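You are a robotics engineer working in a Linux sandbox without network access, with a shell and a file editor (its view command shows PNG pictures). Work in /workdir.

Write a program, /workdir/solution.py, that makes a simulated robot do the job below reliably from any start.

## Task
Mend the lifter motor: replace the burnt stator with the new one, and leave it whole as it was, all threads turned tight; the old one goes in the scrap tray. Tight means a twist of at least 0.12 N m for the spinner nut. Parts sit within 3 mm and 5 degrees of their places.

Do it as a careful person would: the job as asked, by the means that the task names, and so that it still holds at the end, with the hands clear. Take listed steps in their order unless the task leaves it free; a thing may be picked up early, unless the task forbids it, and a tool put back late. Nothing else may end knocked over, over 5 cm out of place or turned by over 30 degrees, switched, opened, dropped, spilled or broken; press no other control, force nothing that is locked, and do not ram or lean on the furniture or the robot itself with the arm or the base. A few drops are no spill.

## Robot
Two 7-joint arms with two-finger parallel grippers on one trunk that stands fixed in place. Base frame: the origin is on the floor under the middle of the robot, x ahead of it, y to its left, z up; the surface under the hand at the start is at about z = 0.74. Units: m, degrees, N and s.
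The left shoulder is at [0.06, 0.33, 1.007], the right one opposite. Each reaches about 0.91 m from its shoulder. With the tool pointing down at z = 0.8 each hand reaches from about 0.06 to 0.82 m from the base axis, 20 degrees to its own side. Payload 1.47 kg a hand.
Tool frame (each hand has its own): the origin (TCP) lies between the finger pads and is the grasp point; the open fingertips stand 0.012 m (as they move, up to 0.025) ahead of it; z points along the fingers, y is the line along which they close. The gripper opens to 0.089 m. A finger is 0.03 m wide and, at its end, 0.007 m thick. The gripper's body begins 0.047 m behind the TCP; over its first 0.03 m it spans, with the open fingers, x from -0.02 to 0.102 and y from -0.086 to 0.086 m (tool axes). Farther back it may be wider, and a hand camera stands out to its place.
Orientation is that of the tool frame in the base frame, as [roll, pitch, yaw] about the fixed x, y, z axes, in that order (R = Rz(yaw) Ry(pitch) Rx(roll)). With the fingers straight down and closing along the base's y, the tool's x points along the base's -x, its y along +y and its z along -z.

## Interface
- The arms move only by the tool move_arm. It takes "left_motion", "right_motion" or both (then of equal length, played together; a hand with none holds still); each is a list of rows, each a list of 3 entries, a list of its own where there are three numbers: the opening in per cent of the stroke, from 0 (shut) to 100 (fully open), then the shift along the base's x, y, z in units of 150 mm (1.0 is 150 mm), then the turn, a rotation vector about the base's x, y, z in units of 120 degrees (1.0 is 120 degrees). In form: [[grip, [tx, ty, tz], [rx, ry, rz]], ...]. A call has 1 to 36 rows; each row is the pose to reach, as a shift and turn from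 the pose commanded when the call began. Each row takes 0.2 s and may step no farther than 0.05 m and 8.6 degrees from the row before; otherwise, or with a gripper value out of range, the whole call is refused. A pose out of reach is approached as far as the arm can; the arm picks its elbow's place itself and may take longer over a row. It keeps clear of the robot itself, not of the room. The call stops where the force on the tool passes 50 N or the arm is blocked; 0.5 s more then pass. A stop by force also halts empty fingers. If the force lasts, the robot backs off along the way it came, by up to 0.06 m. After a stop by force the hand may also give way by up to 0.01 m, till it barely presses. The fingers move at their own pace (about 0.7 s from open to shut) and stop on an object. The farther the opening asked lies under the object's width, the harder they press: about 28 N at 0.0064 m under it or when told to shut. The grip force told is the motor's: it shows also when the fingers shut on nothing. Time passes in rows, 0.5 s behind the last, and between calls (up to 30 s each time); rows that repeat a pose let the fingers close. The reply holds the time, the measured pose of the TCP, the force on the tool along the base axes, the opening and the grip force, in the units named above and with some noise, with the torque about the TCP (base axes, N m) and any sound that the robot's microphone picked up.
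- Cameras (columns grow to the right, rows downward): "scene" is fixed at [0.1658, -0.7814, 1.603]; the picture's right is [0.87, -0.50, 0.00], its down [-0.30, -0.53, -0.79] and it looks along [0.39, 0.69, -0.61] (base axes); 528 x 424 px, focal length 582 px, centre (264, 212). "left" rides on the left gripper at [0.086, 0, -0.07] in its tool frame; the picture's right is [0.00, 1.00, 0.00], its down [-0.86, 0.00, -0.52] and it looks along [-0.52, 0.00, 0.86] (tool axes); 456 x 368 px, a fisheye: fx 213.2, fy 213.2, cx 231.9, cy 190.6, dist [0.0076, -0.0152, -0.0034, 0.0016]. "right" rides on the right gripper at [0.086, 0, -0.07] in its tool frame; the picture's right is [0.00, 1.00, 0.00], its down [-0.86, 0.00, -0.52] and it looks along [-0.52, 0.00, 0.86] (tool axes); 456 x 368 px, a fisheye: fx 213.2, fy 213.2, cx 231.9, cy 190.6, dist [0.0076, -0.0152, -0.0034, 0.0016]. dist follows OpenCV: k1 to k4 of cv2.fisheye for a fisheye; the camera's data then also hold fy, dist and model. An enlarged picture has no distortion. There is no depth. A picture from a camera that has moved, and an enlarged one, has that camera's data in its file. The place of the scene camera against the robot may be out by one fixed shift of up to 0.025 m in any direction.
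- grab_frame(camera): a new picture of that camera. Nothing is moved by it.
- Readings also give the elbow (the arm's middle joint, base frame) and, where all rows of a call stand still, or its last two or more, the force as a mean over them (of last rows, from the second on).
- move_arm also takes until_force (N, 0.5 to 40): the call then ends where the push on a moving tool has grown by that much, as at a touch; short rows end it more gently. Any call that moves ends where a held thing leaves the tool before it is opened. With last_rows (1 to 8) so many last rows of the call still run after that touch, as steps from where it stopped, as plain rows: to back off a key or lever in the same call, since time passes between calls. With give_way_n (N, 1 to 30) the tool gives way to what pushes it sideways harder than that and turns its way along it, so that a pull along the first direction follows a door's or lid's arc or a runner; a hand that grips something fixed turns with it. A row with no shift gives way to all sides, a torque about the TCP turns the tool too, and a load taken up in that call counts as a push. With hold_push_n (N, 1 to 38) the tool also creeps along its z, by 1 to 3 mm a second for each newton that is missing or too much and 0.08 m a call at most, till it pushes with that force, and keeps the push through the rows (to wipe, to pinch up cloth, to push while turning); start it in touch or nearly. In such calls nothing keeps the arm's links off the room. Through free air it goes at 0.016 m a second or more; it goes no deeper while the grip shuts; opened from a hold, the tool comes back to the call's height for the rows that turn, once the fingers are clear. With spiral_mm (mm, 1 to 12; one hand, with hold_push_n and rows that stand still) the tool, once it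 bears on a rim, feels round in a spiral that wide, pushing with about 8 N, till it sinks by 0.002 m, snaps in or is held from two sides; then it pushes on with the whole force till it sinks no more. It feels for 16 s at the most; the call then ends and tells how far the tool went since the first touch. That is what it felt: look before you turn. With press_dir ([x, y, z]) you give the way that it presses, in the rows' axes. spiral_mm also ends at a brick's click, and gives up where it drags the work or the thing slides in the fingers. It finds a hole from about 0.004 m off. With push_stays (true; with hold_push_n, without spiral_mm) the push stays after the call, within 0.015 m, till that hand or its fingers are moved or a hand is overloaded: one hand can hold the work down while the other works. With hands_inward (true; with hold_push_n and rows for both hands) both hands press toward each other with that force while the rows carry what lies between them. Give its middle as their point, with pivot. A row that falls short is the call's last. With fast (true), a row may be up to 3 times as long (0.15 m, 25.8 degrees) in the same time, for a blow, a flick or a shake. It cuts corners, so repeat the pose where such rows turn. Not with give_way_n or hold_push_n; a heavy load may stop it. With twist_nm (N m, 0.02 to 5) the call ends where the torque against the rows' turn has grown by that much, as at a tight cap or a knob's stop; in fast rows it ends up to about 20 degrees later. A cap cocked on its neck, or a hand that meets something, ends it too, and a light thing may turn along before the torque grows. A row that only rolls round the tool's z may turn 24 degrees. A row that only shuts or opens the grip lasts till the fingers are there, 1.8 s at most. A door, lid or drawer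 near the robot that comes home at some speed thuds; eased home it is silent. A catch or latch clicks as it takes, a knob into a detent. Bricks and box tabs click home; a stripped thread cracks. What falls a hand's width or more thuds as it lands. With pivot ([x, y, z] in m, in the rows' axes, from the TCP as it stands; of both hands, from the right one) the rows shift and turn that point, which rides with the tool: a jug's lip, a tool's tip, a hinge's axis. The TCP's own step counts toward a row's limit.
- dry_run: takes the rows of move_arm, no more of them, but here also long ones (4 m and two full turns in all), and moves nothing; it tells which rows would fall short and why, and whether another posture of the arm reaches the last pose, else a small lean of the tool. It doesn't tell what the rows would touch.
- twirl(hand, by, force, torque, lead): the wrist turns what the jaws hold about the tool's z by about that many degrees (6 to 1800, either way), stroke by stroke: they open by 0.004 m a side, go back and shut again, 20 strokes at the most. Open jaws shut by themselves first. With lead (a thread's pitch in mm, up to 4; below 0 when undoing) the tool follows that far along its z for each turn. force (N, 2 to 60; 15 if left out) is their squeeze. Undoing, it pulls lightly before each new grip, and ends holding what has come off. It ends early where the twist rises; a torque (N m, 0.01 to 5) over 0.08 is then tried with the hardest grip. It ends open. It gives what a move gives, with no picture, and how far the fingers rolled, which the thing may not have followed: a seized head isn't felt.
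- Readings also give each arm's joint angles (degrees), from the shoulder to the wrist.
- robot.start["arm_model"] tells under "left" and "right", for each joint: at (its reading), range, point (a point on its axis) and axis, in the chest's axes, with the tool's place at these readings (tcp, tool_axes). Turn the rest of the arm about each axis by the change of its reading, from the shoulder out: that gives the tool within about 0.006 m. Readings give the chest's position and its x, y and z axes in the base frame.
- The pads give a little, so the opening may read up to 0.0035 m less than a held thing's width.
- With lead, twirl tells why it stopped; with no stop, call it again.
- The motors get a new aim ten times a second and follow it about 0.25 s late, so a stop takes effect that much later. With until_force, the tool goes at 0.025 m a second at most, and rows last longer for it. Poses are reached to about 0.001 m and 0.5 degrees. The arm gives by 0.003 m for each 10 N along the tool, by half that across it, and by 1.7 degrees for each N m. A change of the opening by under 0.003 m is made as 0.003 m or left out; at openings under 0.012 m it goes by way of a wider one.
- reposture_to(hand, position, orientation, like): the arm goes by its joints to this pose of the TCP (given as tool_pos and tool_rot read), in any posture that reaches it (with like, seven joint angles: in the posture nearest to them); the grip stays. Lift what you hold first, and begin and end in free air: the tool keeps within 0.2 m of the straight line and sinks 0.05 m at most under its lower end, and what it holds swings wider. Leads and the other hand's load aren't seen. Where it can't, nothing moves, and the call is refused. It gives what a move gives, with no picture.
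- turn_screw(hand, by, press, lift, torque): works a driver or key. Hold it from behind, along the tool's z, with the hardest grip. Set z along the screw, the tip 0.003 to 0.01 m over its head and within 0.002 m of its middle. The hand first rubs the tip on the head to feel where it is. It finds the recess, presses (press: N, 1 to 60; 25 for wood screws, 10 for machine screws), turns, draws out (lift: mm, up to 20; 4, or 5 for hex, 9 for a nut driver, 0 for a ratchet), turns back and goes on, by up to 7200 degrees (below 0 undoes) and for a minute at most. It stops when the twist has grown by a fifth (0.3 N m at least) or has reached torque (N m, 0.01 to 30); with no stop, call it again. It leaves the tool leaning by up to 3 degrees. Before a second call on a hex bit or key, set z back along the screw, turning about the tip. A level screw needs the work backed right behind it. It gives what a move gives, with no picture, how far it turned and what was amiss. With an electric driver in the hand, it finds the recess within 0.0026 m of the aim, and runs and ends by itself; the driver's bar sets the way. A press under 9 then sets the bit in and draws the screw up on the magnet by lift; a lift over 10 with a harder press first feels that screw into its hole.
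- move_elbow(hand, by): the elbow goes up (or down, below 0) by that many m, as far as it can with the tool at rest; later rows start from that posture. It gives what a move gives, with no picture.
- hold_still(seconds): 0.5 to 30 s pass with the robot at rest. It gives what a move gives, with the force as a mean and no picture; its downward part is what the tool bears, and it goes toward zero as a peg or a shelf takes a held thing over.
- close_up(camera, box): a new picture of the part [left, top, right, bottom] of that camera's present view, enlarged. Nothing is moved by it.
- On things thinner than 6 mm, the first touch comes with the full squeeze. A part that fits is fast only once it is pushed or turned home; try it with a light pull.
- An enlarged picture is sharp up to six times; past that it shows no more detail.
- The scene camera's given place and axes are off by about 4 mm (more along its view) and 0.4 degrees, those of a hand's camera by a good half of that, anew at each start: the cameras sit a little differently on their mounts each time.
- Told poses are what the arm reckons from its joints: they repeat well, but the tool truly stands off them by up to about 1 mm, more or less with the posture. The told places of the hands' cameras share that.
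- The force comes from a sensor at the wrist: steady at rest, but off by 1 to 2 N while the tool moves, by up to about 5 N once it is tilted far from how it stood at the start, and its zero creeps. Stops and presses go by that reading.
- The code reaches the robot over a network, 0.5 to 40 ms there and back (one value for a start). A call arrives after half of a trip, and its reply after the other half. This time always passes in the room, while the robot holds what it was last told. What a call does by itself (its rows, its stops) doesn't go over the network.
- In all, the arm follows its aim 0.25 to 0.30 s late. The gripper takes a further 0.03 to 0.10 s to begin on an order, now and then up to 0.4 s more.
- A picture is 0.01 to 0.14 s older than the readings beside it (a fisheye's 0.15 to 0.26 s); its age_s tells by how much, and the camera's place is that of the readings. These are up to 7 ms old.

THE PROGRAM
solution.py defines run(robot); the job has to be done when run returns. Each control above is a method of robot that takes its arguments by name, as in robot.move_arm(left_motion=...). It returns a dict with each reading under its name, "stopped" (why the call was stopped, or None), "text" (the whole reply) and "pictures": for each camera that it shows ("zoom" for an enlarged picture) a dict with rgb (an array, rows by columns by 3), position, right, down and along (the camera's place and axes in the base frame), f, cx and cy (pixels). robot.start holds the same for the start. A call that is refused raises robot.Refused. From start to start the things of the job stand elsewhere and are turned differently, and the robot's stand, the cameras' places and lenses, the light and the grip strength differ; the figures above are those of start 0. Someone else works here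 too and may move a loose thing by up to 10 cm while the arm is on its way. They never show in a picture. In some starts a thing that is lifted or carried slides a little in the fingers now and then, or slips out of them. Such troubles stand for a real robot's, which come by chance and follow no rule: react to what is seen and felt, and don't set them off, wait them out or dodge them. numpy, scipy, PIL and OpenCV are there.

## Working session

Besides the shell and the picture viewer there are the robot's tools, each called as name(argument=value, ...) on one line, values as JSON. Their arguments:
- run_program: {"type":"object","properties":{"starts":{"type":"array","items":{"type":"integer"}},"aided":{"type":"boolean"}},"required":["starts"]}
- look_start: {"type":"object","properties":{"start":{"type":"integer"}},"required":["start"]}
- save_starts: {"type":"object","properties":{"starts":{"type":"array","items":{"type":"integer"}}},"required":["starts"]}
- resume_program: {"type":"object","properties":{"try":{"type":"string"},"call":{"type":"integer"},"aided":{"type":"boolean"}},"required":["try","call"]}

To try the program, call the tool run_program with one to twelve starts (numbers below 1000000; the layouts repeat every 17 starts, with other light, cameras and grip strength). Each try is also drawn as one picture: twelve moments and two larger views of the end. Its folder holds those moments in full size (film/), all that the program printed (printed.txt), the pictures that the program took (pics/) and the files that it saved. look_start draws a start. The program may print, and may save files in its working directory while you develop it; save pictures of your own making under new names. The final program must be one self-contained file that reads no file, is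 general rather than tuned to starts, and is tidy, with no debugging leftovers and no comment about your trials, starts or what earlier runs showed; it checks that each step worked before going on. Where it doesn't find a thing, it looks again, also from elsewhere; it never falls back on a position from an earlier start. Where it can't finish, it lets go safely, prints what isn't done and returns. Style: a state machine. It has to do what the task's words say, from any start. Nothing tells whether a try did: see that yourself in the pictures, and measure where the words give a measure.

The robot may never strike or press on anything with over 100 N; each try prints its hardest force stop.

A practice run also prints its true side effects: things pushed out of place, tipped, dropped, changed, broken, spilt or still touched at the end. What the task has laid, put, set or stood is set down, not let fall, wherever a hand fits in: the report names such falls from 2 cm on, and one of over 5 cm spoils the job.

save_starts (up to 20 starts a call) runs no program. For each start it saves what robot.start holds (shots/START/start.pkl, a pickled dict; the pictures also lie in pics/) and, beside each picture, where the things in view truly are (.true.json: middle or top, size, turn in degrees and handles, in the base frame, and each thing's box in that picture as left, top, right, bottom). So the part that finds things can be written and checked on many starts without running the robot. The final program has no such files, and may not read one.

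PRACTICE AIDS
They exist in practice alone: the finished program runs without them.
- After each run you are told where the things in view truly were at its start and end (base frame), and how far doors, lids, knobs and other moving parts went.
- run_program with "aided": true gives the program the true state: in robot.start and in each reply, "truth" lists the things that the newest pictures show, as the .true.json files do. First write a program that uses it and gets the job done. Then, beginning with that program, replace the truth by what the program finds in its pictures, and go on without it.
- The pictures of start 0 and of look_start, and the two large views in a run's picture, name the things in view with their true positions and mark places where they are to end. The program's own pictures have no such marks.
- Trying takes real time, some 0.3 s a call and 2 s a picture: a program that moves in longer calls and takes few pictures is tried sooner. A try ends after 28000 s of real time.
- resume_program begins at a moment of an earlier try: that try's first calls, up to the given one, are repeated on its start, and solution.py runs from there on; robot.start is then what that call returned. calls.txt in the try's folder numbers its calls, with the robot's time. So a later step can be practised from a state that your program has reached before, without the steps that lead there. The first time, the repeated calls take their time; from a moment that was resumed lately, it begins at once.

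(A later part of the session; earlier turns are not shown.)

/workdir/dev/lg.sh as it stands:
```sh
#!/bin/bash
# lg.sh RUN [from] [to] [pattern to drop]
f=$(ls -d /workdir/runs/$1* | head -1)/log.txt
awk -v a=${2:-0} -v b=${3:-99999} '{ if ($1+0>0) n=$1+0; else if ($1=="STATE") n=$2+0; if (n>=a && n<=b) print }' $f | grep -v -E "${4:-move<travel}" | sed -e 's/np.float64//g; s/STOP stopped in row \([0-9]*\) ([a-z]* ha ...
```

```bash
cd /workdir; W=220 dev/lg.sh 028_start0 0 60 'FIT|HOLD' | head -60; cat sol/e_bench.py
```

```text
 state 203 REVIEW propeller t 493.0

# ----------------------------------------------------------------------------- planning

# An obstacle: all that lies under a rectangle, widened by radius. top is the rectangle's frame.
Block = namedtuple("Block", "top half_x half_y radius")
# grip: the tool in the part's frame. turn: what is added to the target's yaw.
# stance: how the part is to touch the board when it is laid down.
Plan = namedtuple("Plan", "cost arm grip turn stance", defaults=[0.0, Pose((0, 0, 0))])

BOARD_TOP, POST_TOP = -0.024, 0.017  # over the stator's seat
BOARD_HALF, BOARD_THICKNESS = np.array([0.13, 0.21]), 0.014
TRAY_FLOOR = 0.004
FALLEN, INVERTED = 45, 150  # tilts
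FINGER_PLAY = 0.010
HEADINGS = np.arange(0.0, 360.0, 15.0)
# Styles of grip: the fingers' lean, and how far the part sits off their middle.
CENTRED = [(0, 0.0)]
STEEP = CENTRED + [(15, 0.0), (0, -0.009), (0, 0.009)]
ANY_STYLE = STEEP + [(30, 0.0), (45, 0.0)]
LEANS = np.arange(-30.0, 61.0, 10.0)


def block(frame, middle, half_x=0.0, half_y=0.0, radius=0.0):
    return Block(frame @ Pose(middle), half_x, half_y, radius)


def shape(part, pose):
    """The blocks that a part fills."""
    if part is TRAY:
        return ([block(pose, (x, 0, part.height), 0, 0.033, 0.002) for x in (-0.0435, 0.0435)]
                + [block(pose, (0, y, part.height), 0.043, 0, 0.002) for y in (-0.0335, 0.0335)])
    if part is PROPELLER:
        return [block(pose, (0, 0, part.height), 0.09, 0, 0.011)]
    rise = np.sin(np.radians(pose.tilt)) * UP
    return [Block(Pose(pose.raised(height).pos + radius * rise), 0, 0, radius)
            for radius, height in part.profile]


def gaps(points, obstacle):
    """How far points are beside a block, and how far above it."""
    local = obstacle.top.inverse()(points)
    beside = np.maximum(np.abs(local[..., :2]) - [obstacle.half_x, obstacle.half_y], 0.0)
    return norm(beside) - obstacle.radius, local[..., 2]


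def clearance(points, blocks):
    """The least distance from the blocks; heights are known well, so they count tenfold."""
    return min(np.maximum(beside, 10 * above).min()
               for beside, above in (gaps(points, obstacle) for obstacle in blocks))


def grip_on(part, heading, lean, offset=0.0):
    """The tool in the frame of a part that it holds by the sides, as low down as it may."""
    anchor = np.array([offset - 0.012 * lean / 45, 0.0, fingertip(part.width)])
    height = part.depth + (FINGER_HALF_WIDTH + anchor[0]) * np.sin(np.radians(lean))
    rot = tool_rot(heading, lean)
    return Pose(height * UP - rot @ anchor, rot)


def clasp(part, rot, leans):
    """A grip on a fallen part that leaves the fingers off the floor at each of these leans.

    rot: the part's axes in the tool's frame. Tells the tool in the part's frame, and the share
    of the part's wall that lies between the pads.
    """
    tip = fingertip(part.width)
    middles = MM * np.array(list(itertools.product(range(-15, 16), [0], range(-12, 2)))) + tip * UP
    origins = middles - part.wall.mean() * rot[:, 2]
    wall = origins[:, None] + np.linspace(*part.wall, 12)[:, None] * rot[:, 2]
    cover = np.mean((np.abs(wall[..., 0]) < FINGER_HALF_WIDTH - MM) & (wall[..., 2] < tip - 2 * MM), axis=1)
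    for lean in leans:
        up = tool_rot(0, lean)[2]
        floor = origins @ up + part.lowest(angle_between(rot[:, 2], up))
        cover *= tip * up[2] - FINGER_HALF_WIDTH * abs(up[0]) > floor + MM
    best = np.argmax(cover - 10 * norm(middles - (tip - 0.008) * UP))
    return Pose(origins[best], rot).inverse(), cover[best]


class Bench:
    """What is known of the things on the table, and where a hand has room among them."""

    def __init__(self):
        self.motor = None  # the stator's seat; its y runs along the boom
        self.mounted = list(OLD_BUILD)
        self.loose = {}
        self.slackness = 0.0  # of the nut: how far it stands over its seat
        self.yaws = dict.fromkeys(OLD_BUILD + [NEW], 0.0)
        self.missed = {part: [] for part in self.yaws}  # headings from which a grip has failed

    def board(self):
        """The middle of the board's top; its x points away from the robot."""
        return Pose(self.motor.pos + BOARD_TOP * UP, turn(wrap(self.motor.yaw, 180) * UP))

    def floor(self, point, margin=0.0):
        """The height of the board at a point that is on it by that margin, else of the table."""
        board = self.board()
        beyond = np.any(np.abs(board.inverse()(point)[:2]) > BOARD_HALF - margin)
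        return board.pos[2] - BOARD_THICKNESS * beyond

    def sunk(self, part, pose):
        """Whether a pose would have a part reach into what it lies on."""
        return pose.pos[2] + part.lowest(pose.tilt) < self.floor(pose.pos, part.width / 2) - 0.002

    def seat(self, part):
        height = part.seat + (self.slackness if part is NUT else 0.0)
        return self.motor @ Pose(height * UP, turn(self.yaws[part] * UP))

    def pose(self, part):
        return self.seat(part) if part in self.mounted else self.loose[part]

    def knows(self, part):
        return part in self.mounted or part in self.loose

    def in_tray(self, part):
        if part not in self.loose or TRAY not in self.loose:
            return False
        middle = self.loose[TRAY].inverse()(self.loose[part].raised(part.height / 2).pos)
        return np.all(np.abs(middle) < [TRAY.length / 2, TRAY.width / 2, TRAY.height])

    def forget(self, part):
        self.loose.pop(part, None)
        self.mounted = [other for other in self.mounted if other is not part]

    def things(self, but=None):
        """Blocks for all that stands on the board or beside it."""
        motor = self.motor
        blocks = [block(motor, (0, 0, 0), radius=0.022), block(motor, (0, 0, POST_TOP), radius=0.006),
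                  block(motor, (0, 0, -0.008), 0.021, 0.021),
                  block(motor, (0, 0.06, -0.006), 0, 0.06, 0.009),
                  block(motor, (0, 0.13, 0.002), 0.022, 0.022)]
        blocks += [block(motor, (x, y, -0.008), radius=0.007)
                   for x, y in ((-0.085, 0.0), (-0.082, 0.062), (0.088, 0.087))]
        for part in self.mounted + list(self.loose):
            if part is not but:
                blocks += shape(part, self.pose(part))
        return blocks

    def surroundings(self):
        """Blocks for the table, the board and the leaflet that leans behind it."""
        board, give = self.board(), 0.003
        leaflet = board @ Pose((BOARD_HALF[0], 0, -BOARD_THICKNESS), turn(-63.4 * Y))
        return [block(board, (0, 0, -BOARD_THICKNESS - give), 2.0, 2.0),
                block(board, (0, 0, -give), *BOARD_HALF), Block(leaflet, 1.0, 0.3, 0.0)]

    def top(self):
        """The height of the motor as it is now built."""
        return max([self.motor.pos[2] + POST_TOP]
                   + [self.seat(part).pos[2] + part.height for part in self.mounted])

    def above(self, pose):
        """A tool pose, raised to where the fingers and their load pass over everything."""
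        level = max(obstacle.top.pos[2] for obstacle in self.things()) + 0.043
        return pose + max(level - pose.pos[2], 0.0) * UP

    def cost(self, arm, tool, skin, blocks):
        """How awkward a tool pose is; infinite if it is out of reach or without room."""
        slack = min(arm.slack(tool), arm.slack(self.above(tool)))
        roll, lean = abs(arm.roll(tool)), angle_between(tool.axis, -UP)
        if slack < 0.008 or roll > 125 or lean > 66:
            return np.inf
        room = clearance(tool(skin), blocks)
        if room < 0.003:
            return np.inf
        return (0.05 * roll + 0.3 * lean + 100 * abs(tool.rot[2, 1])
                + 300 * max(0.035 - slack, 0.0) + 3000 * max(0.015 - room, 0.0))

    def room(self, part, tool):
        """The clearance of a hand that is open for a part."""
        blocks = self.things(but=part) + self.surroundings()
        return clearance(tool(hand_skin(part.width + FINGER_PLAY)), blocks)

    def aversion(self, part, headings):
        """The cost of coming at a part from a side where that has failed."""
        return 40 * np.sum(np.abs(wrap(np.subtract.outer(headings, self.missed[part]))) < 50, axis=-1)

    def plan(self, part, arms, styles, target=None, period=15):
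        """The best way to grip a part, and to bring it to target but for turns by period."""
        skin = hand_skin(part.width + FINGER_PLAY)
        blocks = self.things(but=part) + self.surroundings()
        headings = HEADINGS[::12] if part is PROPELLER else HEADINGS
        turns = wrap(headings - headings[:, None])
        plans = []
        for arm, (lean, offset) in itertools.product(arms, styles):
            grips = [grip_on(part, heading, lean, offset) for heading in headings]
            first, last = (np.array([self.cost(arm, pose @ grip, skin, blocks) for grip in grips])
                           for pose in (self.pose(part), target or self.pose(part)))
            first += self.aversion(part, self.pose(part).yaw + headings)
            costs = np.add.outer(first, last) + 0.02 * np.abs(turns) + np.where(turns % period, np.inf, 0)
            best = np.unravel_index(np.argmin(costs), costs.shape)
            plans.append(Plan(costs[best] + 2000 * abs(offset), arm, grips[best[0]], turns[best]))
        best = min(plans, key=lambda plan: plan.cost)
        return best if np.isfinite(best.cost) else None

    def righting(self, part, arms):
        """The best way to grip a fallen part: to stand it up, else on its side, else elsewhere."""
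        pose, skin = self.loose[part], hand_skin(part.width + FINGER_PLAY)
        blocks = self.things(but=part) + self.surroundings()
        headings = HEADINGS if pose.tilt > INVERTED else azimuth(pose.axis) + np.array([0, 180])
        best = Plan(np.inf, None, None)
        for heading, first, last in itertools.product(headings, LEANS[::-1], LEANS):
            held = tool_rot(heading, first).T @ pose.rot
            stance = part.stance(tool_rot(heading, last) @ held)
            ranks = (stance.tilt < part.sway, abs(stance.tilt - 90) < 11, first == last)
            unrest = 1000 * ranks.index(True) + 2 * (stance.tilt % 90) * ranks[0] if any(ranks) else np.inf
            if unrest < best.cost:
                grip, cover = clasp(part, held, (first, last))
                for arm in arms if cover > 0.5 else []:
                    cost = (unrest + 50 * (1 - cover) + self.aversion(part, heading)
                            + self.cost(arm, pose @ grip, skin, blocks))
                    best = min(best, Plan(cost, arm, grip, 0.0, stance), key=lambda plan: plan.cost)
        return best if best.arm else None

    def way_out(self, part, arms):
        """A push on a blade that swings the hub into the open: its cost, arm, start and shift."""
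        skin, blocks = hand_skin(0.0), self.things(but=part) + self.surroundings()
        body = np.array(list(itertools.product(np.linspace(-0.06, 0.1, 17), (-0.01, 0.01), [0.005])))
        options = []
        for end, side, stroke in itertools.product((0, 180), (-1, 1), (0.035, 0.05, 0.07)):
            blade = self.loose[part].upright() @ Pose((0, 0, 0), turn(end * UP))
            swung = blade @ Pose(-0.09 * X, turn(side * np.degrees(stroke / 0.18) * UP)) @ Pose(0.09 * X)
            room = max(self.room(part, swung @ grip_on(part, way, 0)) for way in (0, 180))
            merit = 6000 * min(room, 0.015) + 3000 * min(clearance(swung(body), blocks), 0.0) - 200 * stroke
            shift = side * stroke * blade.rot[:, 1]
            for arm, station, way in itertools.product(arms, (0.06, 0.075, 0.09), (0, 180)):
                tips = blade((station, -side * 0.022, 0))
                tips[2] = max(self.floor(tips, -0.02), self.floor(tips + shift, -0.02)) + 0.002
                start = Pose(tips, blade.rot @ tool_rot(way)).raised(-fingertip(0.0))
                cost = max(self.cost(arm, start + share * shift, skin, blocks) for share in np.linspace(0, 1, 4))
                options.append((cost - merit, arm, start, shift))
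        return min(options, key=lambda option: option[0])

    def spots(self, part, fitter):
        """Free places for a part on the board, the best first; fitter is to reach them easily."""
        blocks = self.things(but=part)
        grid = np.array(list(itertools.product(np.arange(-0.12, 0.121, 0.01),
                                               np.arange(-0.2, 0.201, 0.01), [BOARD_TOP])))
        strain = np.maximum(norm((self.motor(grid) - fitter.shoulder)[:, :2]) - 0.68, 0.0)
        reach = np.linspace(-0.5, 0.5, 13) * (part.length - part.width)
        ranked = []
        for yaw in (0.0, 90.0) if part is PROPELLER else (0.0,):
            points = grid[:, None] + reach[:, None] * toward(yaw)
            room = np.min([gaps(self.motor(points), obstacle)[0] for obstacle in blocks]
                          + [np.min(BOARD_HALF - np.abs(points[..., :2]), axis=-1) + 0.01], axis=0)
            room -= part.width / 2
            ease = np.minimum(np.minimum(room[:, 6], 0.032), room.min(axis=1) + 0.017)
            merit = ease - 0.04 * norm(grid[:, :2]) - strain
            ranked += [(merit[k], self.motor @ Pose(grid[k], turn(yaw * UP)))
                       for k in np.flatnonzero(room.min(axis=1) > 0.006)]
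        return [spot for _, spot in sorted(ranked, key=lambda pair: -pair[0])]

    def best_turn(self, hold, spot):
        """The cost and pose of the easiest way to lay a held part on a spot."""
        arm, part, in_hand, stance = hold
        skin = hand_skin(part.width + FINGER_PLAY)
        blocks = self.things(but=part) + self.surroundings()
        options = []
        for heading in HEADINGS[::12] if part is PROPELLER else HEADINGS:
            pose = spot @ Pose((0, 0, 0), turn(heading * UP)) @ stance
            tool = pose @ in_hand.inverse()
            swing = abs(arm.roll(tool) - arm.roll(arm.aim))
            if FALLEN < stance.tilt < INVERTED:  # it is best taken again with its top away from the arm
                swing = 5 * abs(wrap(azimuth(pose.axis) - arm.outward(pose.pos)))
            options.append((self.cost(arm, tool, skin, blocks) + 0.06 * swing, pose))
        return min(options, key=lambda option: option[0])
```

```bash
cd /workdir; cat sol/f_work.py
```

```text
# ----------------------------------------------------------------------------- the worker

# A part in a hand; pose is in the tool's frame, stance as in a plan.
Hold = namedtuple("Hold", "arm part pose stance")

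SEARCH_POINTS = np.array([(0, 0, 0), (0, -0.17, 0), (0, 0.17, 0), (-0.17, 0, 0), (0, -0.32, 0),
                          (0, 0.32, 0), (-0.17, -0.25, 0), (-0.17, 0.25, 0)])
WORK_AREA = Pose((0.66, 0.05, 0.75))
LIKELY, SURE = 0.75, 1.0  # the support of a sighting, over the part's clarity


def variants(part, pose, tilts=(0,)):
    """Guesses at a part's pose, tilted and turned about its middle."""
    return [part.turned(pose, turn(tilt * toward(way)) @ turn(spin * pose.axis))
            for tilt in tilts for way in np.arange(0.0, 360.0, 20 if tilt > FALLEN else 40 if tilt else 360)
            for spin in ((0, -20, 20) if part is BELL else (0,))]


def likeliest(fits, margin):
    """The first of some fits, the simplest, that is within margin of the best one."""
    best = max(fit.support for fit in fits)
    return next(fit for fit in fits if fit.support >= best - margin)


class Worker:
    """Looks for parts, takes them up and lays them down."""

    def __init__(self, robot):
        self.rig = Rig(robot)
        self.arms = [Arm(self.rig, side) for side in ("left", "right")]
        self.bench = Bench()
        self.hold = None
        self.helper = None
        self.tare = 0.0

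    # --- moving

    def nearest(self, point):
        return min(self.arms, key=lambda arm: norm(point - arm.shoulder))

    def above(self, pose):
        return self.bench.above(pose) if self.bench.motor else pose

    def travel(self, arm, goal):
        """Take a hand over everything to above goal, once the other one is out of the way."""
        for other in self.arms:
            if other not in (arm, self.helper) and goal is not arm.home:
                self.travel(other, other.home)
        arm.move(self.above(arm.aim))
        arm.move(self.above(goal))

    def lower(self, arm, goal):
        """Come down to goal, where nothing should be."""
        if arm.feel(goal, 6, step=4 * MM):
            raise Trouble(f"the {arm.side} hand was stopped on its way down")

    # --- looking

    def hover(self, point, height, arm=None):
        """Bring a camera to look down on a point; tells its arm."""
        arm = arm or self.nearest(point)
        heading = arm.outward(point)
        vantage = Pose(point + height * (UP - 0.57 * toward(heading)), tool_rot(heading, 25))
        vantage += max(0.4 - (vantage.pos - arm.shoulder) @ toward(heading), 0.0) * toward(heading)
        while arm.slack(self.above(vantage)) < 0.02:
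            vantage += -0.01 * toward(heading)
        arm.opening = STROKE
        self.travel(arm, vantage)
        return arm

    def overlook(self, point, arm=None):
        """A wide view of the table about a point."""
        return self.hover(point, 0.23, arm).look(point, 0.45)

    def approach_motor(self):
        """Bring a hand over the motor, which its camera then sees aslant; tells its arm."""
        seat = self.bench.seat(NUT)
        arm = self.nearest(seat.pos)
        arm.opening = STROKE
        self.travel(arm, Pose(seat.pos + 0.05 * UP, tool_rot(arm.outward(seat.pos))))
        return arm

    def balance_colours(self, arm):
        """Take the camera's colour cast from the grey board."""
        board = self.bench.board()
        view = self.overlook(board.pos, arm)
        grid = itertools.product(*np.linspace(-0.9 * BOARD_HALF, 0.9 * BOARD_HALF, 15).T, [0.0])
        arm.balance = arm.balance * view.balance(board(list(grid)))

    def sight(self, arm, part, guesses, radius):
        """Measure a loose part that may lie within radius of one of the guesses; tells how sure that is."""
        if guesses[0].tilt > INVERTED:
            pose, certainty = self.sight(arm, part, [part.flipped(guess) for guess in guesses], radius)
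            return part.flipped(pose), certainty
        size = part.length if part is TRAY else np.hypot(part.width, part.height)
        view = arm.look(guesses[0].raised(part.height / 2).pos, size + 2 * radius + 0.01)
        spin = 8 if part in (BELL, TRAY) else 0
        spread = np.array([0.003, 0.003, 0.005, 8, 8, spin])
        free = max((match(part.outline, view, list(group), radius, spread)
                    for _, group in itertools.groupby(guesses, lambda guess: round(guess.tilt))),
                   key=lambda fit: fit.support)
        level = part.at_rest(free.pose)
        middle, stance = level.raised(part.height / 2).pos, part.stance(level.rot)
        height = self.bench.floor(middle) + stance.raised(part.height / 2).pos[2]
        grounded = level + (view.hit(view.project(middle), height) - middle)
        swing = 8 if level.tilt > FALLEN else spin
        fits = [refine(part.outline, [view], pose, np.array([0.003, 0.003, rise, 0, 0, swing]), np.eye(3))
                for pose, rise in ((grounded, 0.0002), (level, 0.004))]
        fits.append(free)
        pose = likeliest(fits[:1] + [fit for fit in fits if not self.bench.sunk(part, fit.pose)], 0.08).pose
        certainty = part.has_colour(view, pose) * max(fit.support for fit in fits) / part.clarity
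        if pose.tilt > FALLEN:
            certainty *= 0.88  # a side view has few edges, so other things match it more easily
            pose = Pose(pose.pos, turn(azimuth(pose.axis) * UP) @ turn(pose.tilt * Y))
        elif part in (NEW, BURNT):
            pose = teeth(view, pose)
        elif part is PROPELLER and certainty > LIKELY:
            pose = self.blades(arm, pose)
        return pose, certainty

    def inverted(self, arm, part, pose):
        """Whether a flat part shows the bevel of its underside."""
        if not part.bevel or pose.tilt > FALLEN:
            return False
        bevel = Outline([rim(part.bevel, part.height / MM, ANY, count=60)])
        view = arm.look(pose.raised(part.height).pos, 0.04)
        return refine(bevel, [view], pose, np.array([0.0001] * 2 + [0] * 4), spans=(3, 3)).support > 0.2

    def blades(self, arm, hub):
        """The propeller's pose, turned by the least angle that puts its tips on its x axis."""
        middle = hub.raised(PROPELLER.height / 2).pos
        tips = bearing(arm.look(middle, 0.24), PROPELLER.colour, middle, (0.07, 0.097), 180)
        return Pose(hub.pos, turn(wrap(tips - hub.yaw, 180) * UP) @ hub.rot)

    def candidates(self, view, part):
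        """Rough poses of what may be the part: near the board, and no picture on the leaflet."""
        board, rise = self.bench.board(), min(part.height / 2, 0.012)
        for pose in patches(view, part, board.pos[2] + rise):
            ahead, aside, _ = board.inverse()(pose.pos) / [*BOARD_HALF, 1.0]
            if -2.3 < ahead < 1.1 and abs(aside) < 2.0:
                middle = view.hit(view.project(pose.pos), self.bench.floor(pose.pos) + rise)
                yield Pose(middle - rise * UP, pose.rot)

    def sightings(self, part):
        """Fly over the table, and measure each thing that has the part's colour."""
        tried = []
        for point in self.bench.board()(SEARCH_POINTS):
            for rough in itertools.islice(self.candidates(self.overlook(point), part), 4):
                if all(norm(rough.pos - place) > 0.008 for place in tried):
                    tried.append(rough.pos)
                    arm = self.hover(rough.pos, 0.13 if part is TRAY else 0.1)
                    guesses = variants(part, rough, (0, 18, 36) + part.rests[1:])
                    pose, certainty = self.sight(arm, part, guesses, 0.02)
                    if certainty > LIKELY:
                        yield part.flipped(pose) if self.inverted(arm, part, pose) else pose, certainty

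    def find(self, part):
        """Search for a part: on the motor, if it could have fallen there, and then on the table."""
        bench = self.bench
        bench.forget(part)
        fits_next = part in OLD_BUILD[len(bench.mounted):][:1] + NEW_BUILD[len(bench.mounted):][:1]
        if fits_next and self.measure_seat(self.approach_motor(), part):
            return
        best = 0.0
        for pose, certainty in self.sightings(part):
            if certainty > best:
                bench.loose[part], best = pose, certainty
            if best > SURE:
                return
        if not best:
            raise Trouble(f"the {part.name} is nowhere to be seen")

    def strays(self):
        """Look the board over; tells the parts that are no longer where they were."""
        view = self.overlook(self.bench.board().pos)
        middles = {part: pose.raised(part.height / 2).pos for part, pose in self.bench.loose.items()}
        return [part for part, middle in middles.items()
                if all(norm((rough.pos - middle)[:2]) > 0.015 for rough in patches(view, part, middle[2]))]

    def find_motor(self):
        """Search for the bell; the board under it and the boom's dark end give the motor's yaw."""
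        for point in WORK_AREA(SEARCH_POINTS):
            arm = self.nearest(point)
            for rough in patches(self.overlook(point), BELL, point[2] + 0.045)[:3]:
                guesses = variants(BELL, Pose(rough.pos - 0.015 * UP))
                spread = np.array([0.003, 0.003, 0.004, 0, 0, 8])
                bell = match(BELL_OUTLINE, arm.look(rough.pos, 0.11), guesses, 0.028, spread)
                if bell.support < 0.3:
                    continue
                seat = bell.pose.raised(-BELL.seat).pos
                view = self.overlook(seat + BOARD_TOP * UP)
                guesses = [Pose(seat, turn(yaw * UP)) for yaw in range(0, 180, 6)]
                board = match(BOARD_OUTLINE, view, guesses, 0.008, np.array([0.003] * 3 + [0, 0, 8]))
                if board.support > 0.25:
                    ends = [Pose(seat, turn(flip * UP) @ board.pose.rot) for flip in (0, 180)]
                    dark = ring(0.008, 0.0)[None] + 0.125 * Y
                    self.bench.motor = max(ends, key=lambda end: view.shows(BURNT.colour, end(dark)).sum())
                    return
        raise Trouble("the motor is nowhere to be seen")

    def measure_motor(self, arm):
        """Measure the motor's axis by the best mark that it now shows."""
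        bench = self.bench
        part = next((part for part in (BELL, NEW, BURNT) if part in bench.mounted), None)
        outline, guesses = POST_OUTLINE, [bench.motor]
        if part:
            outline, guesses = part.outline, variants(part, bench.seat(part))
        view = arm.look(bench.motor.pos + 0.015 * UP, 0.075)
        spread = np.array([0.003, 0.003, 0.003, 1, 1, 8 if part is BELL else 0])
        pose, support = match(outline, view, guesses, 0.012, spread)
        if support < 0.3:
            raise Trouble("the motor is not where it was")
        bench.motor = Pose(pose.raised(-part.seat if part else 0.0).pos, bench.motor.rot)
        if part:
            bench.yaws[part] = (pose if part is BELL else teeth(view, pose)).yaw - bench.motor.yaw

    def measure_seat(self, arm, part):
        """See whether a part is on the motor's axis: on its seat, or stuck above it."""
        bench = self.bench
        bench.forget(part)
        seat = bench.motor @ Pose(part.seat * UP, turn(bench.yaws[part] * UP))
        view = arm.look(seat.raised(part.height / 2 + 0.003).pos, np.hypot(part.width, part.height) + 0.03)
        spread = np.array([0.0003, 0.0003, 0.003, 0, 0, 8 if part is BELL else 0])
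        pose, support = max((refine(part.outline, [view], guess.raised(rise), spread)
                             for guess in variants(part, seat) for rise in np.arange(0, 13, 1.5) * MM),
                            key=lambda fit: fit.support)
        rise = pose.pos[2] - seat.pos[2]
        if support < 0.42 or rise < -0.0025:
            return False
        if part is PROPELLER:
            pose = self.blades(arm, pose)
        if part is NUT:
            bench.slackness = rise
        bench.yaws[part] = pose.yaw - bench.motor.yaw
        if rise < {NUT: 0.009, BELL: 0.005}.get(part, 0.0025):
            bench.mounted.append(part)
        else:
            bench.loose[part] = pose
        return True

    def measure(self, arm, part):
        """Measure a part that the hand is about to take, or to lay something in."""
        bench = self.bench
        expected = bench.pose(part)
        if part in bench.mounted:
            self.measure_motor(arm)
            if part is PROPELLER:
                bench.yaws[part] = self.blades(arm, bench.seat(part)).yaw - bench.motor.yaw
            if part is NUT and not self.measure_seat(arm, part):
                raise Trouble("the nut is not on the shaft")
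            return bench.seat(part)
        pose, certainty = self.sight(arm, part, variants(part, expected), 0.012)
        if certainty < LIKELY:
            bench.forget(part)
            raise Trouble(f"the {part.name} is no longer where it was")
        bench.loose[part] = pose
        return pose

    def measure_hold(self):
        """Measure how the part sits in the fingers, where it may have slid down or turned."""
        self.check_hold()
        arm, part, pose, _ = self.hold
        view = arm.look((arm.pose @ pose).raised(part.height / 2).pos + -0.004 * UP,
                        np.hypot(part.width, part.height) + 0.025)
        level = turn(heading_of(view.tool.rot) * UP)
        guesses = [view.tool @ pose + -sag * UP for sag in np.arange(0, 13, 1.5) * MM]
        spin = 3 if part is BELL else 0
        firm, sagged, turned = np.array([(0.002, 0.0003, 0, 0, 0, spin), (0.0005, 0.0003, 0.002, 0, 0, spin),
                                         (0.003, 0.001, 0.002, 0, 6, spin)])
        pitched = [part.turned(guess, turn(pitch * level[:, 1])) for guess in guesses[::2] for pitch in (0, -10, 10)]
        slid = max((refine(part.outline, [view], guess, sagged, level) for guess in guesses),
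                   key=lambda fit: fit.support)
        fit = likeliest([refine(part.outline, [view], guesses[0], firm, level), slid], 0.07)
        fit = likeliest([fit, match(part.outline, view, pitched, 0.006, turned, level)], 0.15)
        if fit.support > 0.4:
            self.hold = self.hold._replace(pose=view.tool.inverse() @ fit.pose)
        return fit.support > 0.4

    # --- handling

    def aim_at(self, part, plan):
        """Measure a part; tells the tool pose for the planned grip, if that still holds good."""
        tool = self.measure(plan.arm, part) @ plan.grip
        if self.bench.room(part, tool) < 0.5 * MM or norm(turn_of(tool.rot @ plan.arm.aim.rot.T)) > 20:
            raise Trouble(f"the {part.name} lies otherwise than it seemed")
        return tool

    def reach(self, part, plan):
        """Bring the open fingers to both sides of a part."""
        arm = plan.arm
        tool = self.bench.pose(part) @ plan.grip
        self.bench.missed[part].append(heading_of(tool.rot))
        arm.opening = part.width + FINGER_PLAY
        self.travel(arm, tool + 0.035 * UP)
        self.tare = arm.load
        tool = self.aim_at(part, plan)
        way = unit(UP - tool.rot[2, 1] * tool.rot[:, 1])
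        arm.move(tool + way * (arm.aim.pos[2] - tool.pos[2]) / way[2])
        if part in self.bench.loose:
            self.lower(arm, tool + 0.03 * way)
            tool = self.aim_at(part, plan)
            arm.move(tool + 0.03 * way)
        if arm.feel(tool, 4, step=2.5 * MM) and (arm.pose.pos - tool.pos) @ way > 2.5 * MM:
            raise Trouble(f"the fingers did not get down beside the {part.name}")
        self.bench.missed[part].clear()

    def grasp(self, part, plan):
        """Shut the fingers on a part."""
        arm = plan.arm
        arm.grip(0.0)
        if not arm.holds(part.width):
            self.bench.loose.pop(part, None)
            raise Trouble(f"the fingers did not get hold of the {part.name}")
        return Hold(arm, part, plan.grip.inverse(), plan.stance)

    def snagged(self, arm, part):
        """Whether the motor hangs on a gripped part; it is then let down again."""
        if not arm.holds(part.width) or arm.load - self.tare < 1.2:
            return False
        arm.feel(arm.aim + -0.03 * UP, 4)
        return True

    def lift(self, hold):
        """Lift a gripped part clear of where it was."""
        arm, part = hold[:2]
        mounted = part in self.bench.mounted
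        clear = self.above(arm.aim)
        self.bench.forget(part)
        self.hold = hold
        if mounted:
            arm.feel(arm.aim + 0.008 * UP, 8, step=4 * MM)
            if self.snagged(arm, part):
                self.hold = None
                raise Trouble(f"the motor came up with the {part.name}")
        self.check_hold()
        arm.move(clear, step=0.008 if mounted else 0.04)
        self.check_hold()

    def choose(self, part, arms, styles):
        plan = self.bench.plan(part, arms, styles)
        if plan is None:
            raise Trouble(f"no hand has room to take the {part.name}")
        return plan

    def take(self, part, plan):
        self.reach(part, plan)
        self.lift(self.grasp(part, plan))

    def check_hold(self):
        arm, part = self.hold[:2]
        if not arm.holds(part.width):
            self.hold = None
            raise Trouble(f"the {part.name} slipped out of the fingers")

    def tool_for(self, target):
        """The tool pose that has the held part at target."""
        return target @ self.hold.pose.inverse()

    def stand_back(self, target, back, aside):
        """Hover off target, so that the camera sees it past the held part."""
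        arm, tool = self.hold.arm, self.tool_for(target)
        side = tool.rot[:, 1] * np.sign(tool.rot[:, 1] @ (arm.shoulder - tool.pos))
        self.travel(arm, tool + (aside * side - back * toward(heading_of(tool.rot))))

    def release(self):
        """Open the fingers; tells where the part was left."""
        arm, part, pose, _ = self.hold
        left = arm.pose @ pose
        self.hold = None
        arm.grip(part.width + FINGER_PLAY)
        return left

    def set_down(self, target):
        """Lower the held part until it is felt to stand on something, and let it go."""
        arm, part = self.hold[:2]
        self.travel(arm, self.tool_for(target))
        self.lower(arm, self.tool_for(target) + 0.022 * UP)
        if target.tilt < FALLEN:
            self.measure_hold()
        touched = arm.feel(self.tool_for(target) + -0.01 * UP, 3)
        self.check_hold()
        if not touched or arm.pose.pos[2] > self.tool_for(target).pos[2] + 0.012:
            raise Trouble(f"the {part.name} did not come down where it should")
        self.bench.loose[part] = self.release()
        arm.move(self.above(arm.aim))

    def park(self):
        """Lay the held part on a free place of the board."""
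        bench, part = self.bench, self.hold.part
        spots = bench.spots(part, self.nearest(bench.motor.pos))
        for batch in np.array_split(np.array(spots[::2], object), len(spots) // 12 + 1):
            options = [bench.best_turn(self.hold, spot) for spot in batch]
            cost, target = min(options, key=lambda option: option[0], default=(np.inf, None))
            if np.isfinite(cost):
                self.set_down(target)
                if target.tilt < INVERTED:
                    bench.loose[part] = part.at_rest(bench.loose[part])
                return
        raise Trouble(f"there is no room to lay the {part.name} down")

    def let_down(self):
        """The last resort: lower the held part where it is until it touches, and let it go."""
        arm = self.hold.arm
        arm.feel(Pose([*arm.aim.pos[:2], self.bench.floor(arm.aim.pos)], arm.aim.rot), 3, step=4 * MM)
        self.release()
        arm.move(self.above(arm.aim))
```

View /workdir/runs/028_start0/film.png

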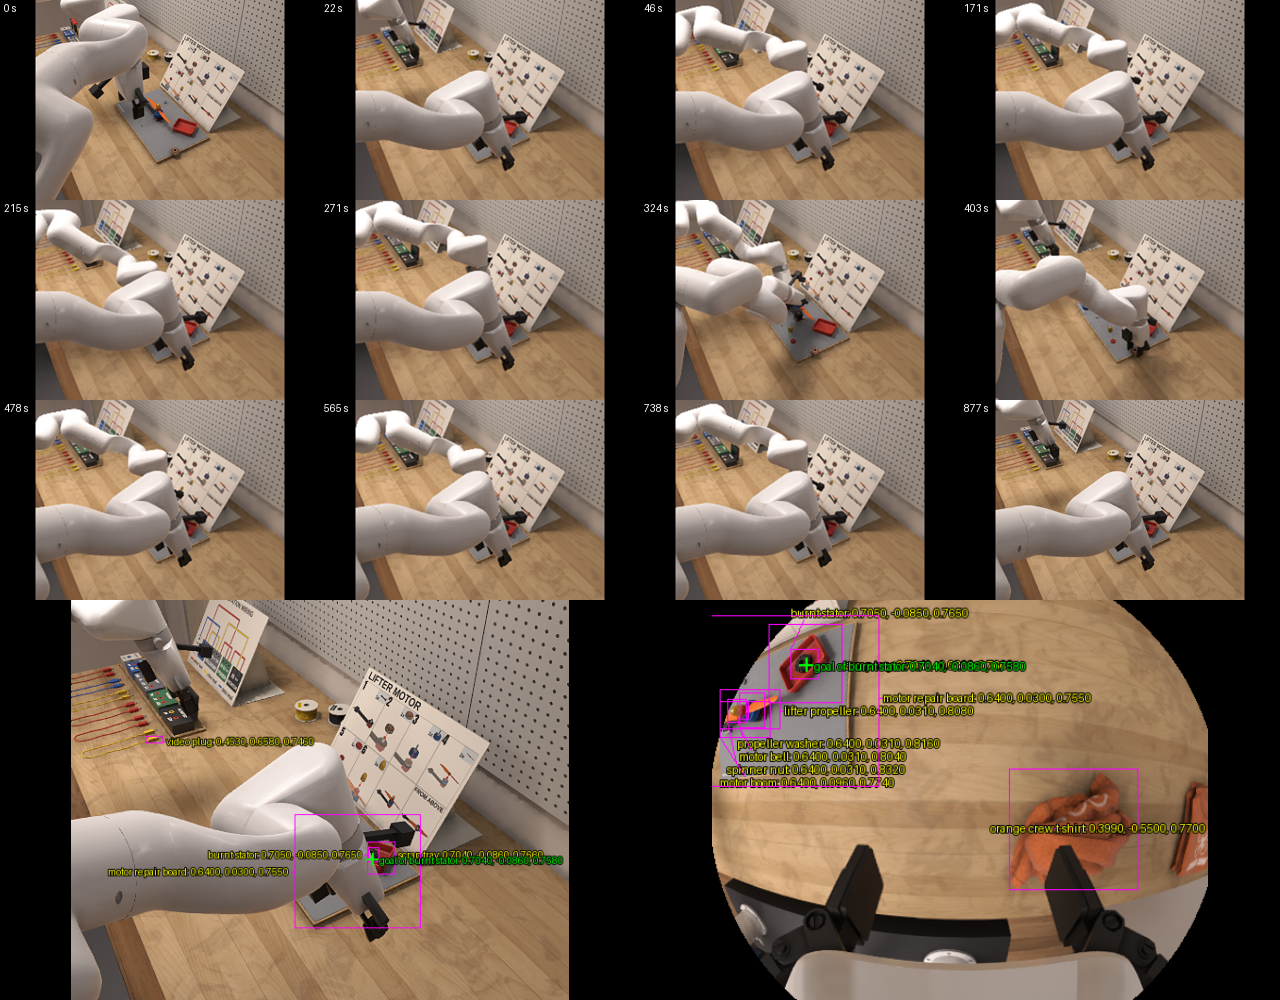

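```bash
cd /workdir; cat dev/lg.sh; grep -n "STATE\|PRINT" runs/028_start0/log.txt | cut -c1-200 | head -30
```

```text
#!/bin/bash
# lg.sh RUN [from] [to] [pattern to drop]
f=$(ls -d /workdir/runs/$1* | head -1)/log.txt
awk -v a=${2:-0} -v b=${3:-99999} '{ if ($1+0>0) n=$1+0; else if ($1=="STATE") n=$2+0; if (n>=a && n<=b) print }' $f | grep -v -E "${4:-move<travel}" | sed -e 's/np.float64//g; s/STOP stopped in row \([0-9]*\) ([a-z]* hand): the force on the tool changed.*\(\[.*\]\)$/TOUCH\1 \2/; s/STOP stopped in row \([0-9]*\) ([a-z]* hand): the force on the tool changed.*/TOUCH\1/; s/until_force/uf/; s/true tilt/tt/; s/  */ /g' | cut -c1-${W:-210}
5:STATE 206 SHOVE propeller t 496.7
22:STATE 220 SHOVE propeller t 526.2
39:STATE 234 SHOVE propeller t 553.9
56:STATE 248 FIT propeller t 584.8
94:STATE 282 FIT washer t 633.0
117:STATE 302 FIT spinner nut t 664.9
140:STATE 322 TIGHTEN spinner nut t 742.5
160:STATE 339 INSPECT spinner nut t 866.1
167:PRINT The motor is mended, and the burnt stator lies in the scrap tray.
```

```bash
cd /workdir; cat sol/a_geo.py sol/d_arm.py
```

```text
"""Mend the lifter motor: strip it, swap the burnt stator for the new one, build it up again.

The job is a state machine (class Job). Every thing is measured by fitting its outline to
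enlarged pictures of the hands' cameras, just before it is touched and again once it is held.
Lengths are in metres (the parts' drawings in millimetres), angles in degrees.
"""
import itertools
from collections import Counter, namedtuple
from contextlib import suppress
from enum import Enum

import cv2
import numpy as np
from scipy.spatial.transform import Rotation

MM = 0.001
X, Y, UP = np.eye(3)


class Trouble(Exception):
    """A step did not work out; its state may be tried again."""


# ----------------------------------------------------------------------------- geometry

def norm(vectors):
    return np.linalg.norm(vectors, axis=-1)


def unit(vectors):
    return vectors / (norm(vectors)[..., None] + 1e-12)


def wrap(angle, period=360.0):
    return (angle + period / 2) % period - period / 2


def toward(angle):
    """The level unit vector(s) with that azimuth."""
    angle = np.radians(angle)
    return np.stack([np.cos(angle), np.sin(angle), 0.0 * angle], axis=-1)


def azimuth(vector):
    return np.degrees(np.arctan2(vector[1], vector[0]))


def angle_between(a, b):
    return np.degrees(np.arctan2(norm(np.cross(a, b)), a @ b))


def turn(vector):
    """The rotation matrix of a rotation vector."""
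    return Rotation.from_rotvec(vector, degrees=True).as_matrix()


def turn_of(matrix):
    return Rotation.from_matrix(matrix).as_rotvec(degrees=True)


def align(a, b):
    """The smallest rotation that takes direction a to direction b."""
    pivot = np.cross(a, b)
    return turn(angle_between(a, b) * (unit(pivot) if norm(pivot) > 1e-9 else X))


class Pose:
    """A frame. A part's has its origin amid its underside and z along its axis."""

    def __init__(self, pos, rot=np.eye(3)):
        self.pos = np.array(pos, float)
        self.rot = rot

    def __call__(self, points):
        return self.pos + np.asarray(points) @ self.rot.T

    def __matmul__(self, other):
        return Pose(self(other.pos), self.rot @ other.rot)

    def __add__(self, shift):
        return Pose(self.pos + shift, self.rot)

    def inverse(self):
        return Pose(-self.rot.T @ self.pos, self.rot.T)

    def raised(self, height):
        return self + height * self.axis

    def upright(self):
        return Pose(self.pos, align(self.axis, UP) @ self.rot)

    @property
    def axis(self):
        return self.rot[:, 2]

    @property
    def tilt(self):
        return angle_between(self.axis, UP)

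    @property
    def yaw(self):
        return azimuth(self.upright().rot[:, 0])


# ----------------------------------------------------------------------------- the robot

STROKE = 0.0889
SETTLING_ROWS = 3
FINGER_HALF_WIDTH = 0.015


def fingertip(gap):
    """How far the fingertips stand ahead of the TCP; they swing on 55 mm links."""
    return np.sqrt(0.055 ** 2 - (gap / 2 - 0.009) ** 2) - 0.030


def hand_skin(gap):
    """Points on the fingers, knuckles, body and camera of a gripper, in the tool's frame."""
    tip, inner = fingertip(gap), gap / 2
    boxes = [((-0.015, inner, tip - 0.02), (0.015, inner + 0.0075, tip), 0.006),
             ((-0.015, inner, -0.035), (0.015, inner + 0.015, tip - 0.02), 0.01),
             ((-0.02, 0, -0.077), (0.02, 0.05 + 0.4 * gap, -0.035), 0.014),
             ((-0.072, 0, -0.15), (0.04, 0.06, -0.095), 0.02),
             ((0.02, 0, -0.12), (0.11, 0.022, -0.047), 0.02)]
    half = np.array([point for low, high, pitch in boxes for point in itertools.product(
        *(np.linspace(a, b, int(np.ceil((b - a) / pitch)) + 1) for a, b in zip(low, high)))])
    return np.concatenate([half, half * [1, -1, 1]])


def tool_rot(heading, lean=0.0):
    """Fingers down and the camera's side toward heading; lean tips the fingers that way."""
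    return turn(heading * UP) @ turn(-lean * Y) @ np.diag([1.0, -1.0, -1.0])


def heading_of(rot):
    return azimuth(rot[:, 1]) + 90.0


class Rig:
    """The robot's controls, and its latest readings."""

    def __init__(self, robot):
        self.robot = robot
        self.readings = robot.start
        self.heard = ""

    def call(self, control, **arguments):
        try:
            reply = getattr(self.robot, control)(**arguments)
        except self.robot.Refused as refusal:
            raise Trouble(f"{control} was refused: {refusal}") from refusal
        self.heard += str(reply.get("heard", ""))
        if "left_tool_pos" in reply:
            self.readings = reply
        return reply


class Arm:
    """One arm with its gripper and its camera."""

    def __init__(self, rig, side):
        self.rig, self.side = rig, side
        start = rig.robot.start
        chest = Pose(start["chest position"], np.array(start["chest axes"]).T)
        model = start["arm_model"][side]
        self.shoulder = chest(model["point"][0])
        self.roll_sense = -np.sign(np.dot(model["axis"][6], model["tool_axes"][2]))
        self.home = Pose(self.shoulder * [1, 1.09, 0] + [0.42, 0, 1.0], tool_rot(0, 15))
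        self.posture = [*self.read("joint angles")[:6], 0.0]
        self.cramped = False
        self.aim = self.pose
        self.opening = self.gap
        self.lens = start["pictures"][side]
        lens_axes = np.array([self.lens[name] for name in ("right", "down", "along")]).T
        self.mount = self.pose.inverse() @ Pose(self.lens["position"], lens_axes)
        self.told_mounts = [self.mount.pos]
        self.balance = np.ones(3)

    def read(self, name):
        return self.rig.readings[f"{self.side}_{name}"]

    @property
    def pose(self):
        rot = Rotation.from_euler("xyz", self.read("tool_rot"), degrees=True).as_matrix()
        return Pose(self.read("tool_pos"), rot)

    @property
    def gap(self):
        return self.read("finger_gap")

    @property
    def load(self):
        """The weight that hangs on the tool."""
        return -self.rig.readings.get(f"{self.side}_mean force", self.read("wrist_force"))[2]

    def holds(self, width):
        return self.opening == 0 and -3.5 * MM < self.gap - width < 2.5 * MM

    def outward(self, point):
        return azimuth(point - self.shoulder)

    def roll(self, pose):
        """Heading from the outward direction, which is about the last joint's angle."""
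        return wrap(heading_of(pose.rot) - self.outward(pose.pos))

    def slack(self, pose):
        """How much farther the arm could stretch at that pose."""
        wrist = pose.raised(-0.247).pos - self.shoulder
        across = norm(np.cross(wrist, pose.axis)) - 0.076
        return 0.649 - np.hypot(wrist @ pose.axis, across)

    def path(self, goal, step):
        """Poses on the straight way to goal, rolling the way that the last joint allows."""
        start, joint = self.aim, self.roll_sense * self.read("joint angles")[6]
        first = self.outward(start.pos) + joint + wrap(self.roll(start) - joint)
        swing = self.outward(goal.pos) + self.roll(goal) - first
        if abs(wrap(swing)) < 2.0:
            swing = wrap(swing)
        bend = turn_of(turn(-swing * UP) @ goal.rot @ start.rot.T)
        shift = goal.pos - start.pos
        count = int(np.ceil(max(norm(shift) / step, (abs(swing) + norm(bend)) / 8.0, 1.0)))
        poses = [Pose(start.pos + part * shift, turn(part * swing * UP) @ turn(part * bend) @ start.rot)
                 for part in np.arange(1, count + 1) / count]
        calls = int(np.ceil(max(count / 32, (abs(swing) + norm(bend)) / 160)))
        return np.array_split(np.array(poses, object), calls)

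    def play(self, poses, **options):
        """One call of move_arm; keeps track of the commanded pose, which rows start from."""
        start = self.aim
        rows = [[100.0 * min(self.opening / STROKE, 1.0), ((pose.pos - start.pos) / 0.15).tolist(),
                 (turn_of(pose.rot @ start.rot.T) / 120.0).tolist()] for pose in poses]
        rows += rows[-1:] * SETTLING_ROWS
        reply = self.rig.call("move_arm", **{f"{self.side}_motion": rows}, **options)
        goal, reached = poses[-1], self.pose
        error = reached.pos - goal.pos
        if reply["stopped"]:
            way = unit(goal.pos - start.pos)
            goal = goal + (error @ way) * way
            error = reached.pos - goal.pos
        if norm(error) > 2.5 * MM or norm(turn_of(reached.rot @ goal.rot.T)) > 1.5:
            self.aim = reached
        else:
            self.aim = goal if options else goal + 0.3 * error
        return reply

    def move(self, goal, step=0.04):
        """Move through free air."""
        if norm(goal.pos - self.aim.pos) < 0.3 * MM and norm(turn_of(goal.rot @ self.aim.rot.T)) < 0.3:
            return
        for _ in range(2):
            for poses in self.path(goal, step):
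                stopped = self.play(poses)["stopped"]
                if stopped:
                    raise Trouble(f"the {self.side} arm {stopped}")
                if norm(self.pose.pos - poses[-1].pos) > 4 * MM:
                    break
            else:
                return
        self.cramped = True
        raise Trouble(f"the {self.side} arm fell short of its goal")

    def relax(self):
        """Go home in a posture like the first one, which leaves all joints room."""
        with suppress(Trouble):
            self.move(Pose([*self.aim.pos[:2], self.home.pos[2]], self.aim.rot))
        angles = Rotation.from_matrix(self.home.rot).as_euler("xyz", degrees=True)
        self.rig.call("reposture_to", hand=self.side, position=self.home.pos.tolist(),
                      orientation=angles.tolist(), like=self.posture)
        self.aim, self.cramped = self.pose, False

    def feel(self, goal, force, step=1.5 * MM):
        """Creep to goal; tells whether something stopped the hand on the way."""
        return any(self.play(poses, until_force=force)["stopped"] for poses in self.path(goal, step))

    def press(self, force):
        """Push along the fingers for a moment, and ease off again."""
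        for push in (force, 1):
            self.play([self.aim] * 5, hold_push_n=push)
            self.aim = self.pose

    def grip(self, opening):
        self.opening = opening
        self.play([self.aim])

    def twirl(self, **arguments):
        reply = self.rig.call("twirl", hand=self.side, **arguments)
        self.aim = self.pose
        self.opening = 0.0 if self.read("grasp_force") > 5 else self.gap
        return reply

    def calibrate(self):
        """Correct the camera's place on the hand by what it sees of the fingers."""
        view = self.look(self.pose(fingertip(self.gap) * UP), 0.12)
        outline, spread = finger_outline(self.gap), np.array([3 * MM] * 3 + [0] * 3)
        guesses = [view.tool + shift * unit(view.tool.pos - view.eye) for shift in (-3 * MM, 0, 3 * MM)]
        fit = match(outline, view, guesses, 6 * MM, spread)
        if fit.support < 0.5:
            raise Trouble(f"the {self.side} camera does not see its fingers")
        self.mount += -view.tool.inverse()(fit.pose.pos)

    def look(self, point, field):
        """An enlarged picture about a point, showing a square of that width there."""
        ray = (self.pose @ self.mount).inverse()(point)
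        off_axis = np.radians(angle_between(ray, UP))
        pixel = [self.lens["cx"], self.lens["cy"]] + self.lens["f"] * off_axis * unit(ray[:2])
        size = np.array(self.lens["rgb"].shape[1::-1])
        half = int(np.clip(self.lens["f"] * np.arctan(field / 2 / norm(ray)), 36, size.min() / 2))
        middle = np.clip(np.round(pixel), half, size - half)
        box = [int(value) for value in np.append(middle - half, middle + half)]
        picture = self.rig.call("close_up", camera=self.side, box=box)["pictures"]["zoom"]
        # The camera's told place is steadier than the tool's, so the tool is placed from it.
        told = self.pose
        self.told_mounts.append(told.inverse()(picture["position"]))
        tool = Pose(picture["position"] - told.rot @ np.mean(self.told_mounts, axis=0), told.rot)
        return View(picture, tool(self.mount.pos), tool, self.balance)
```

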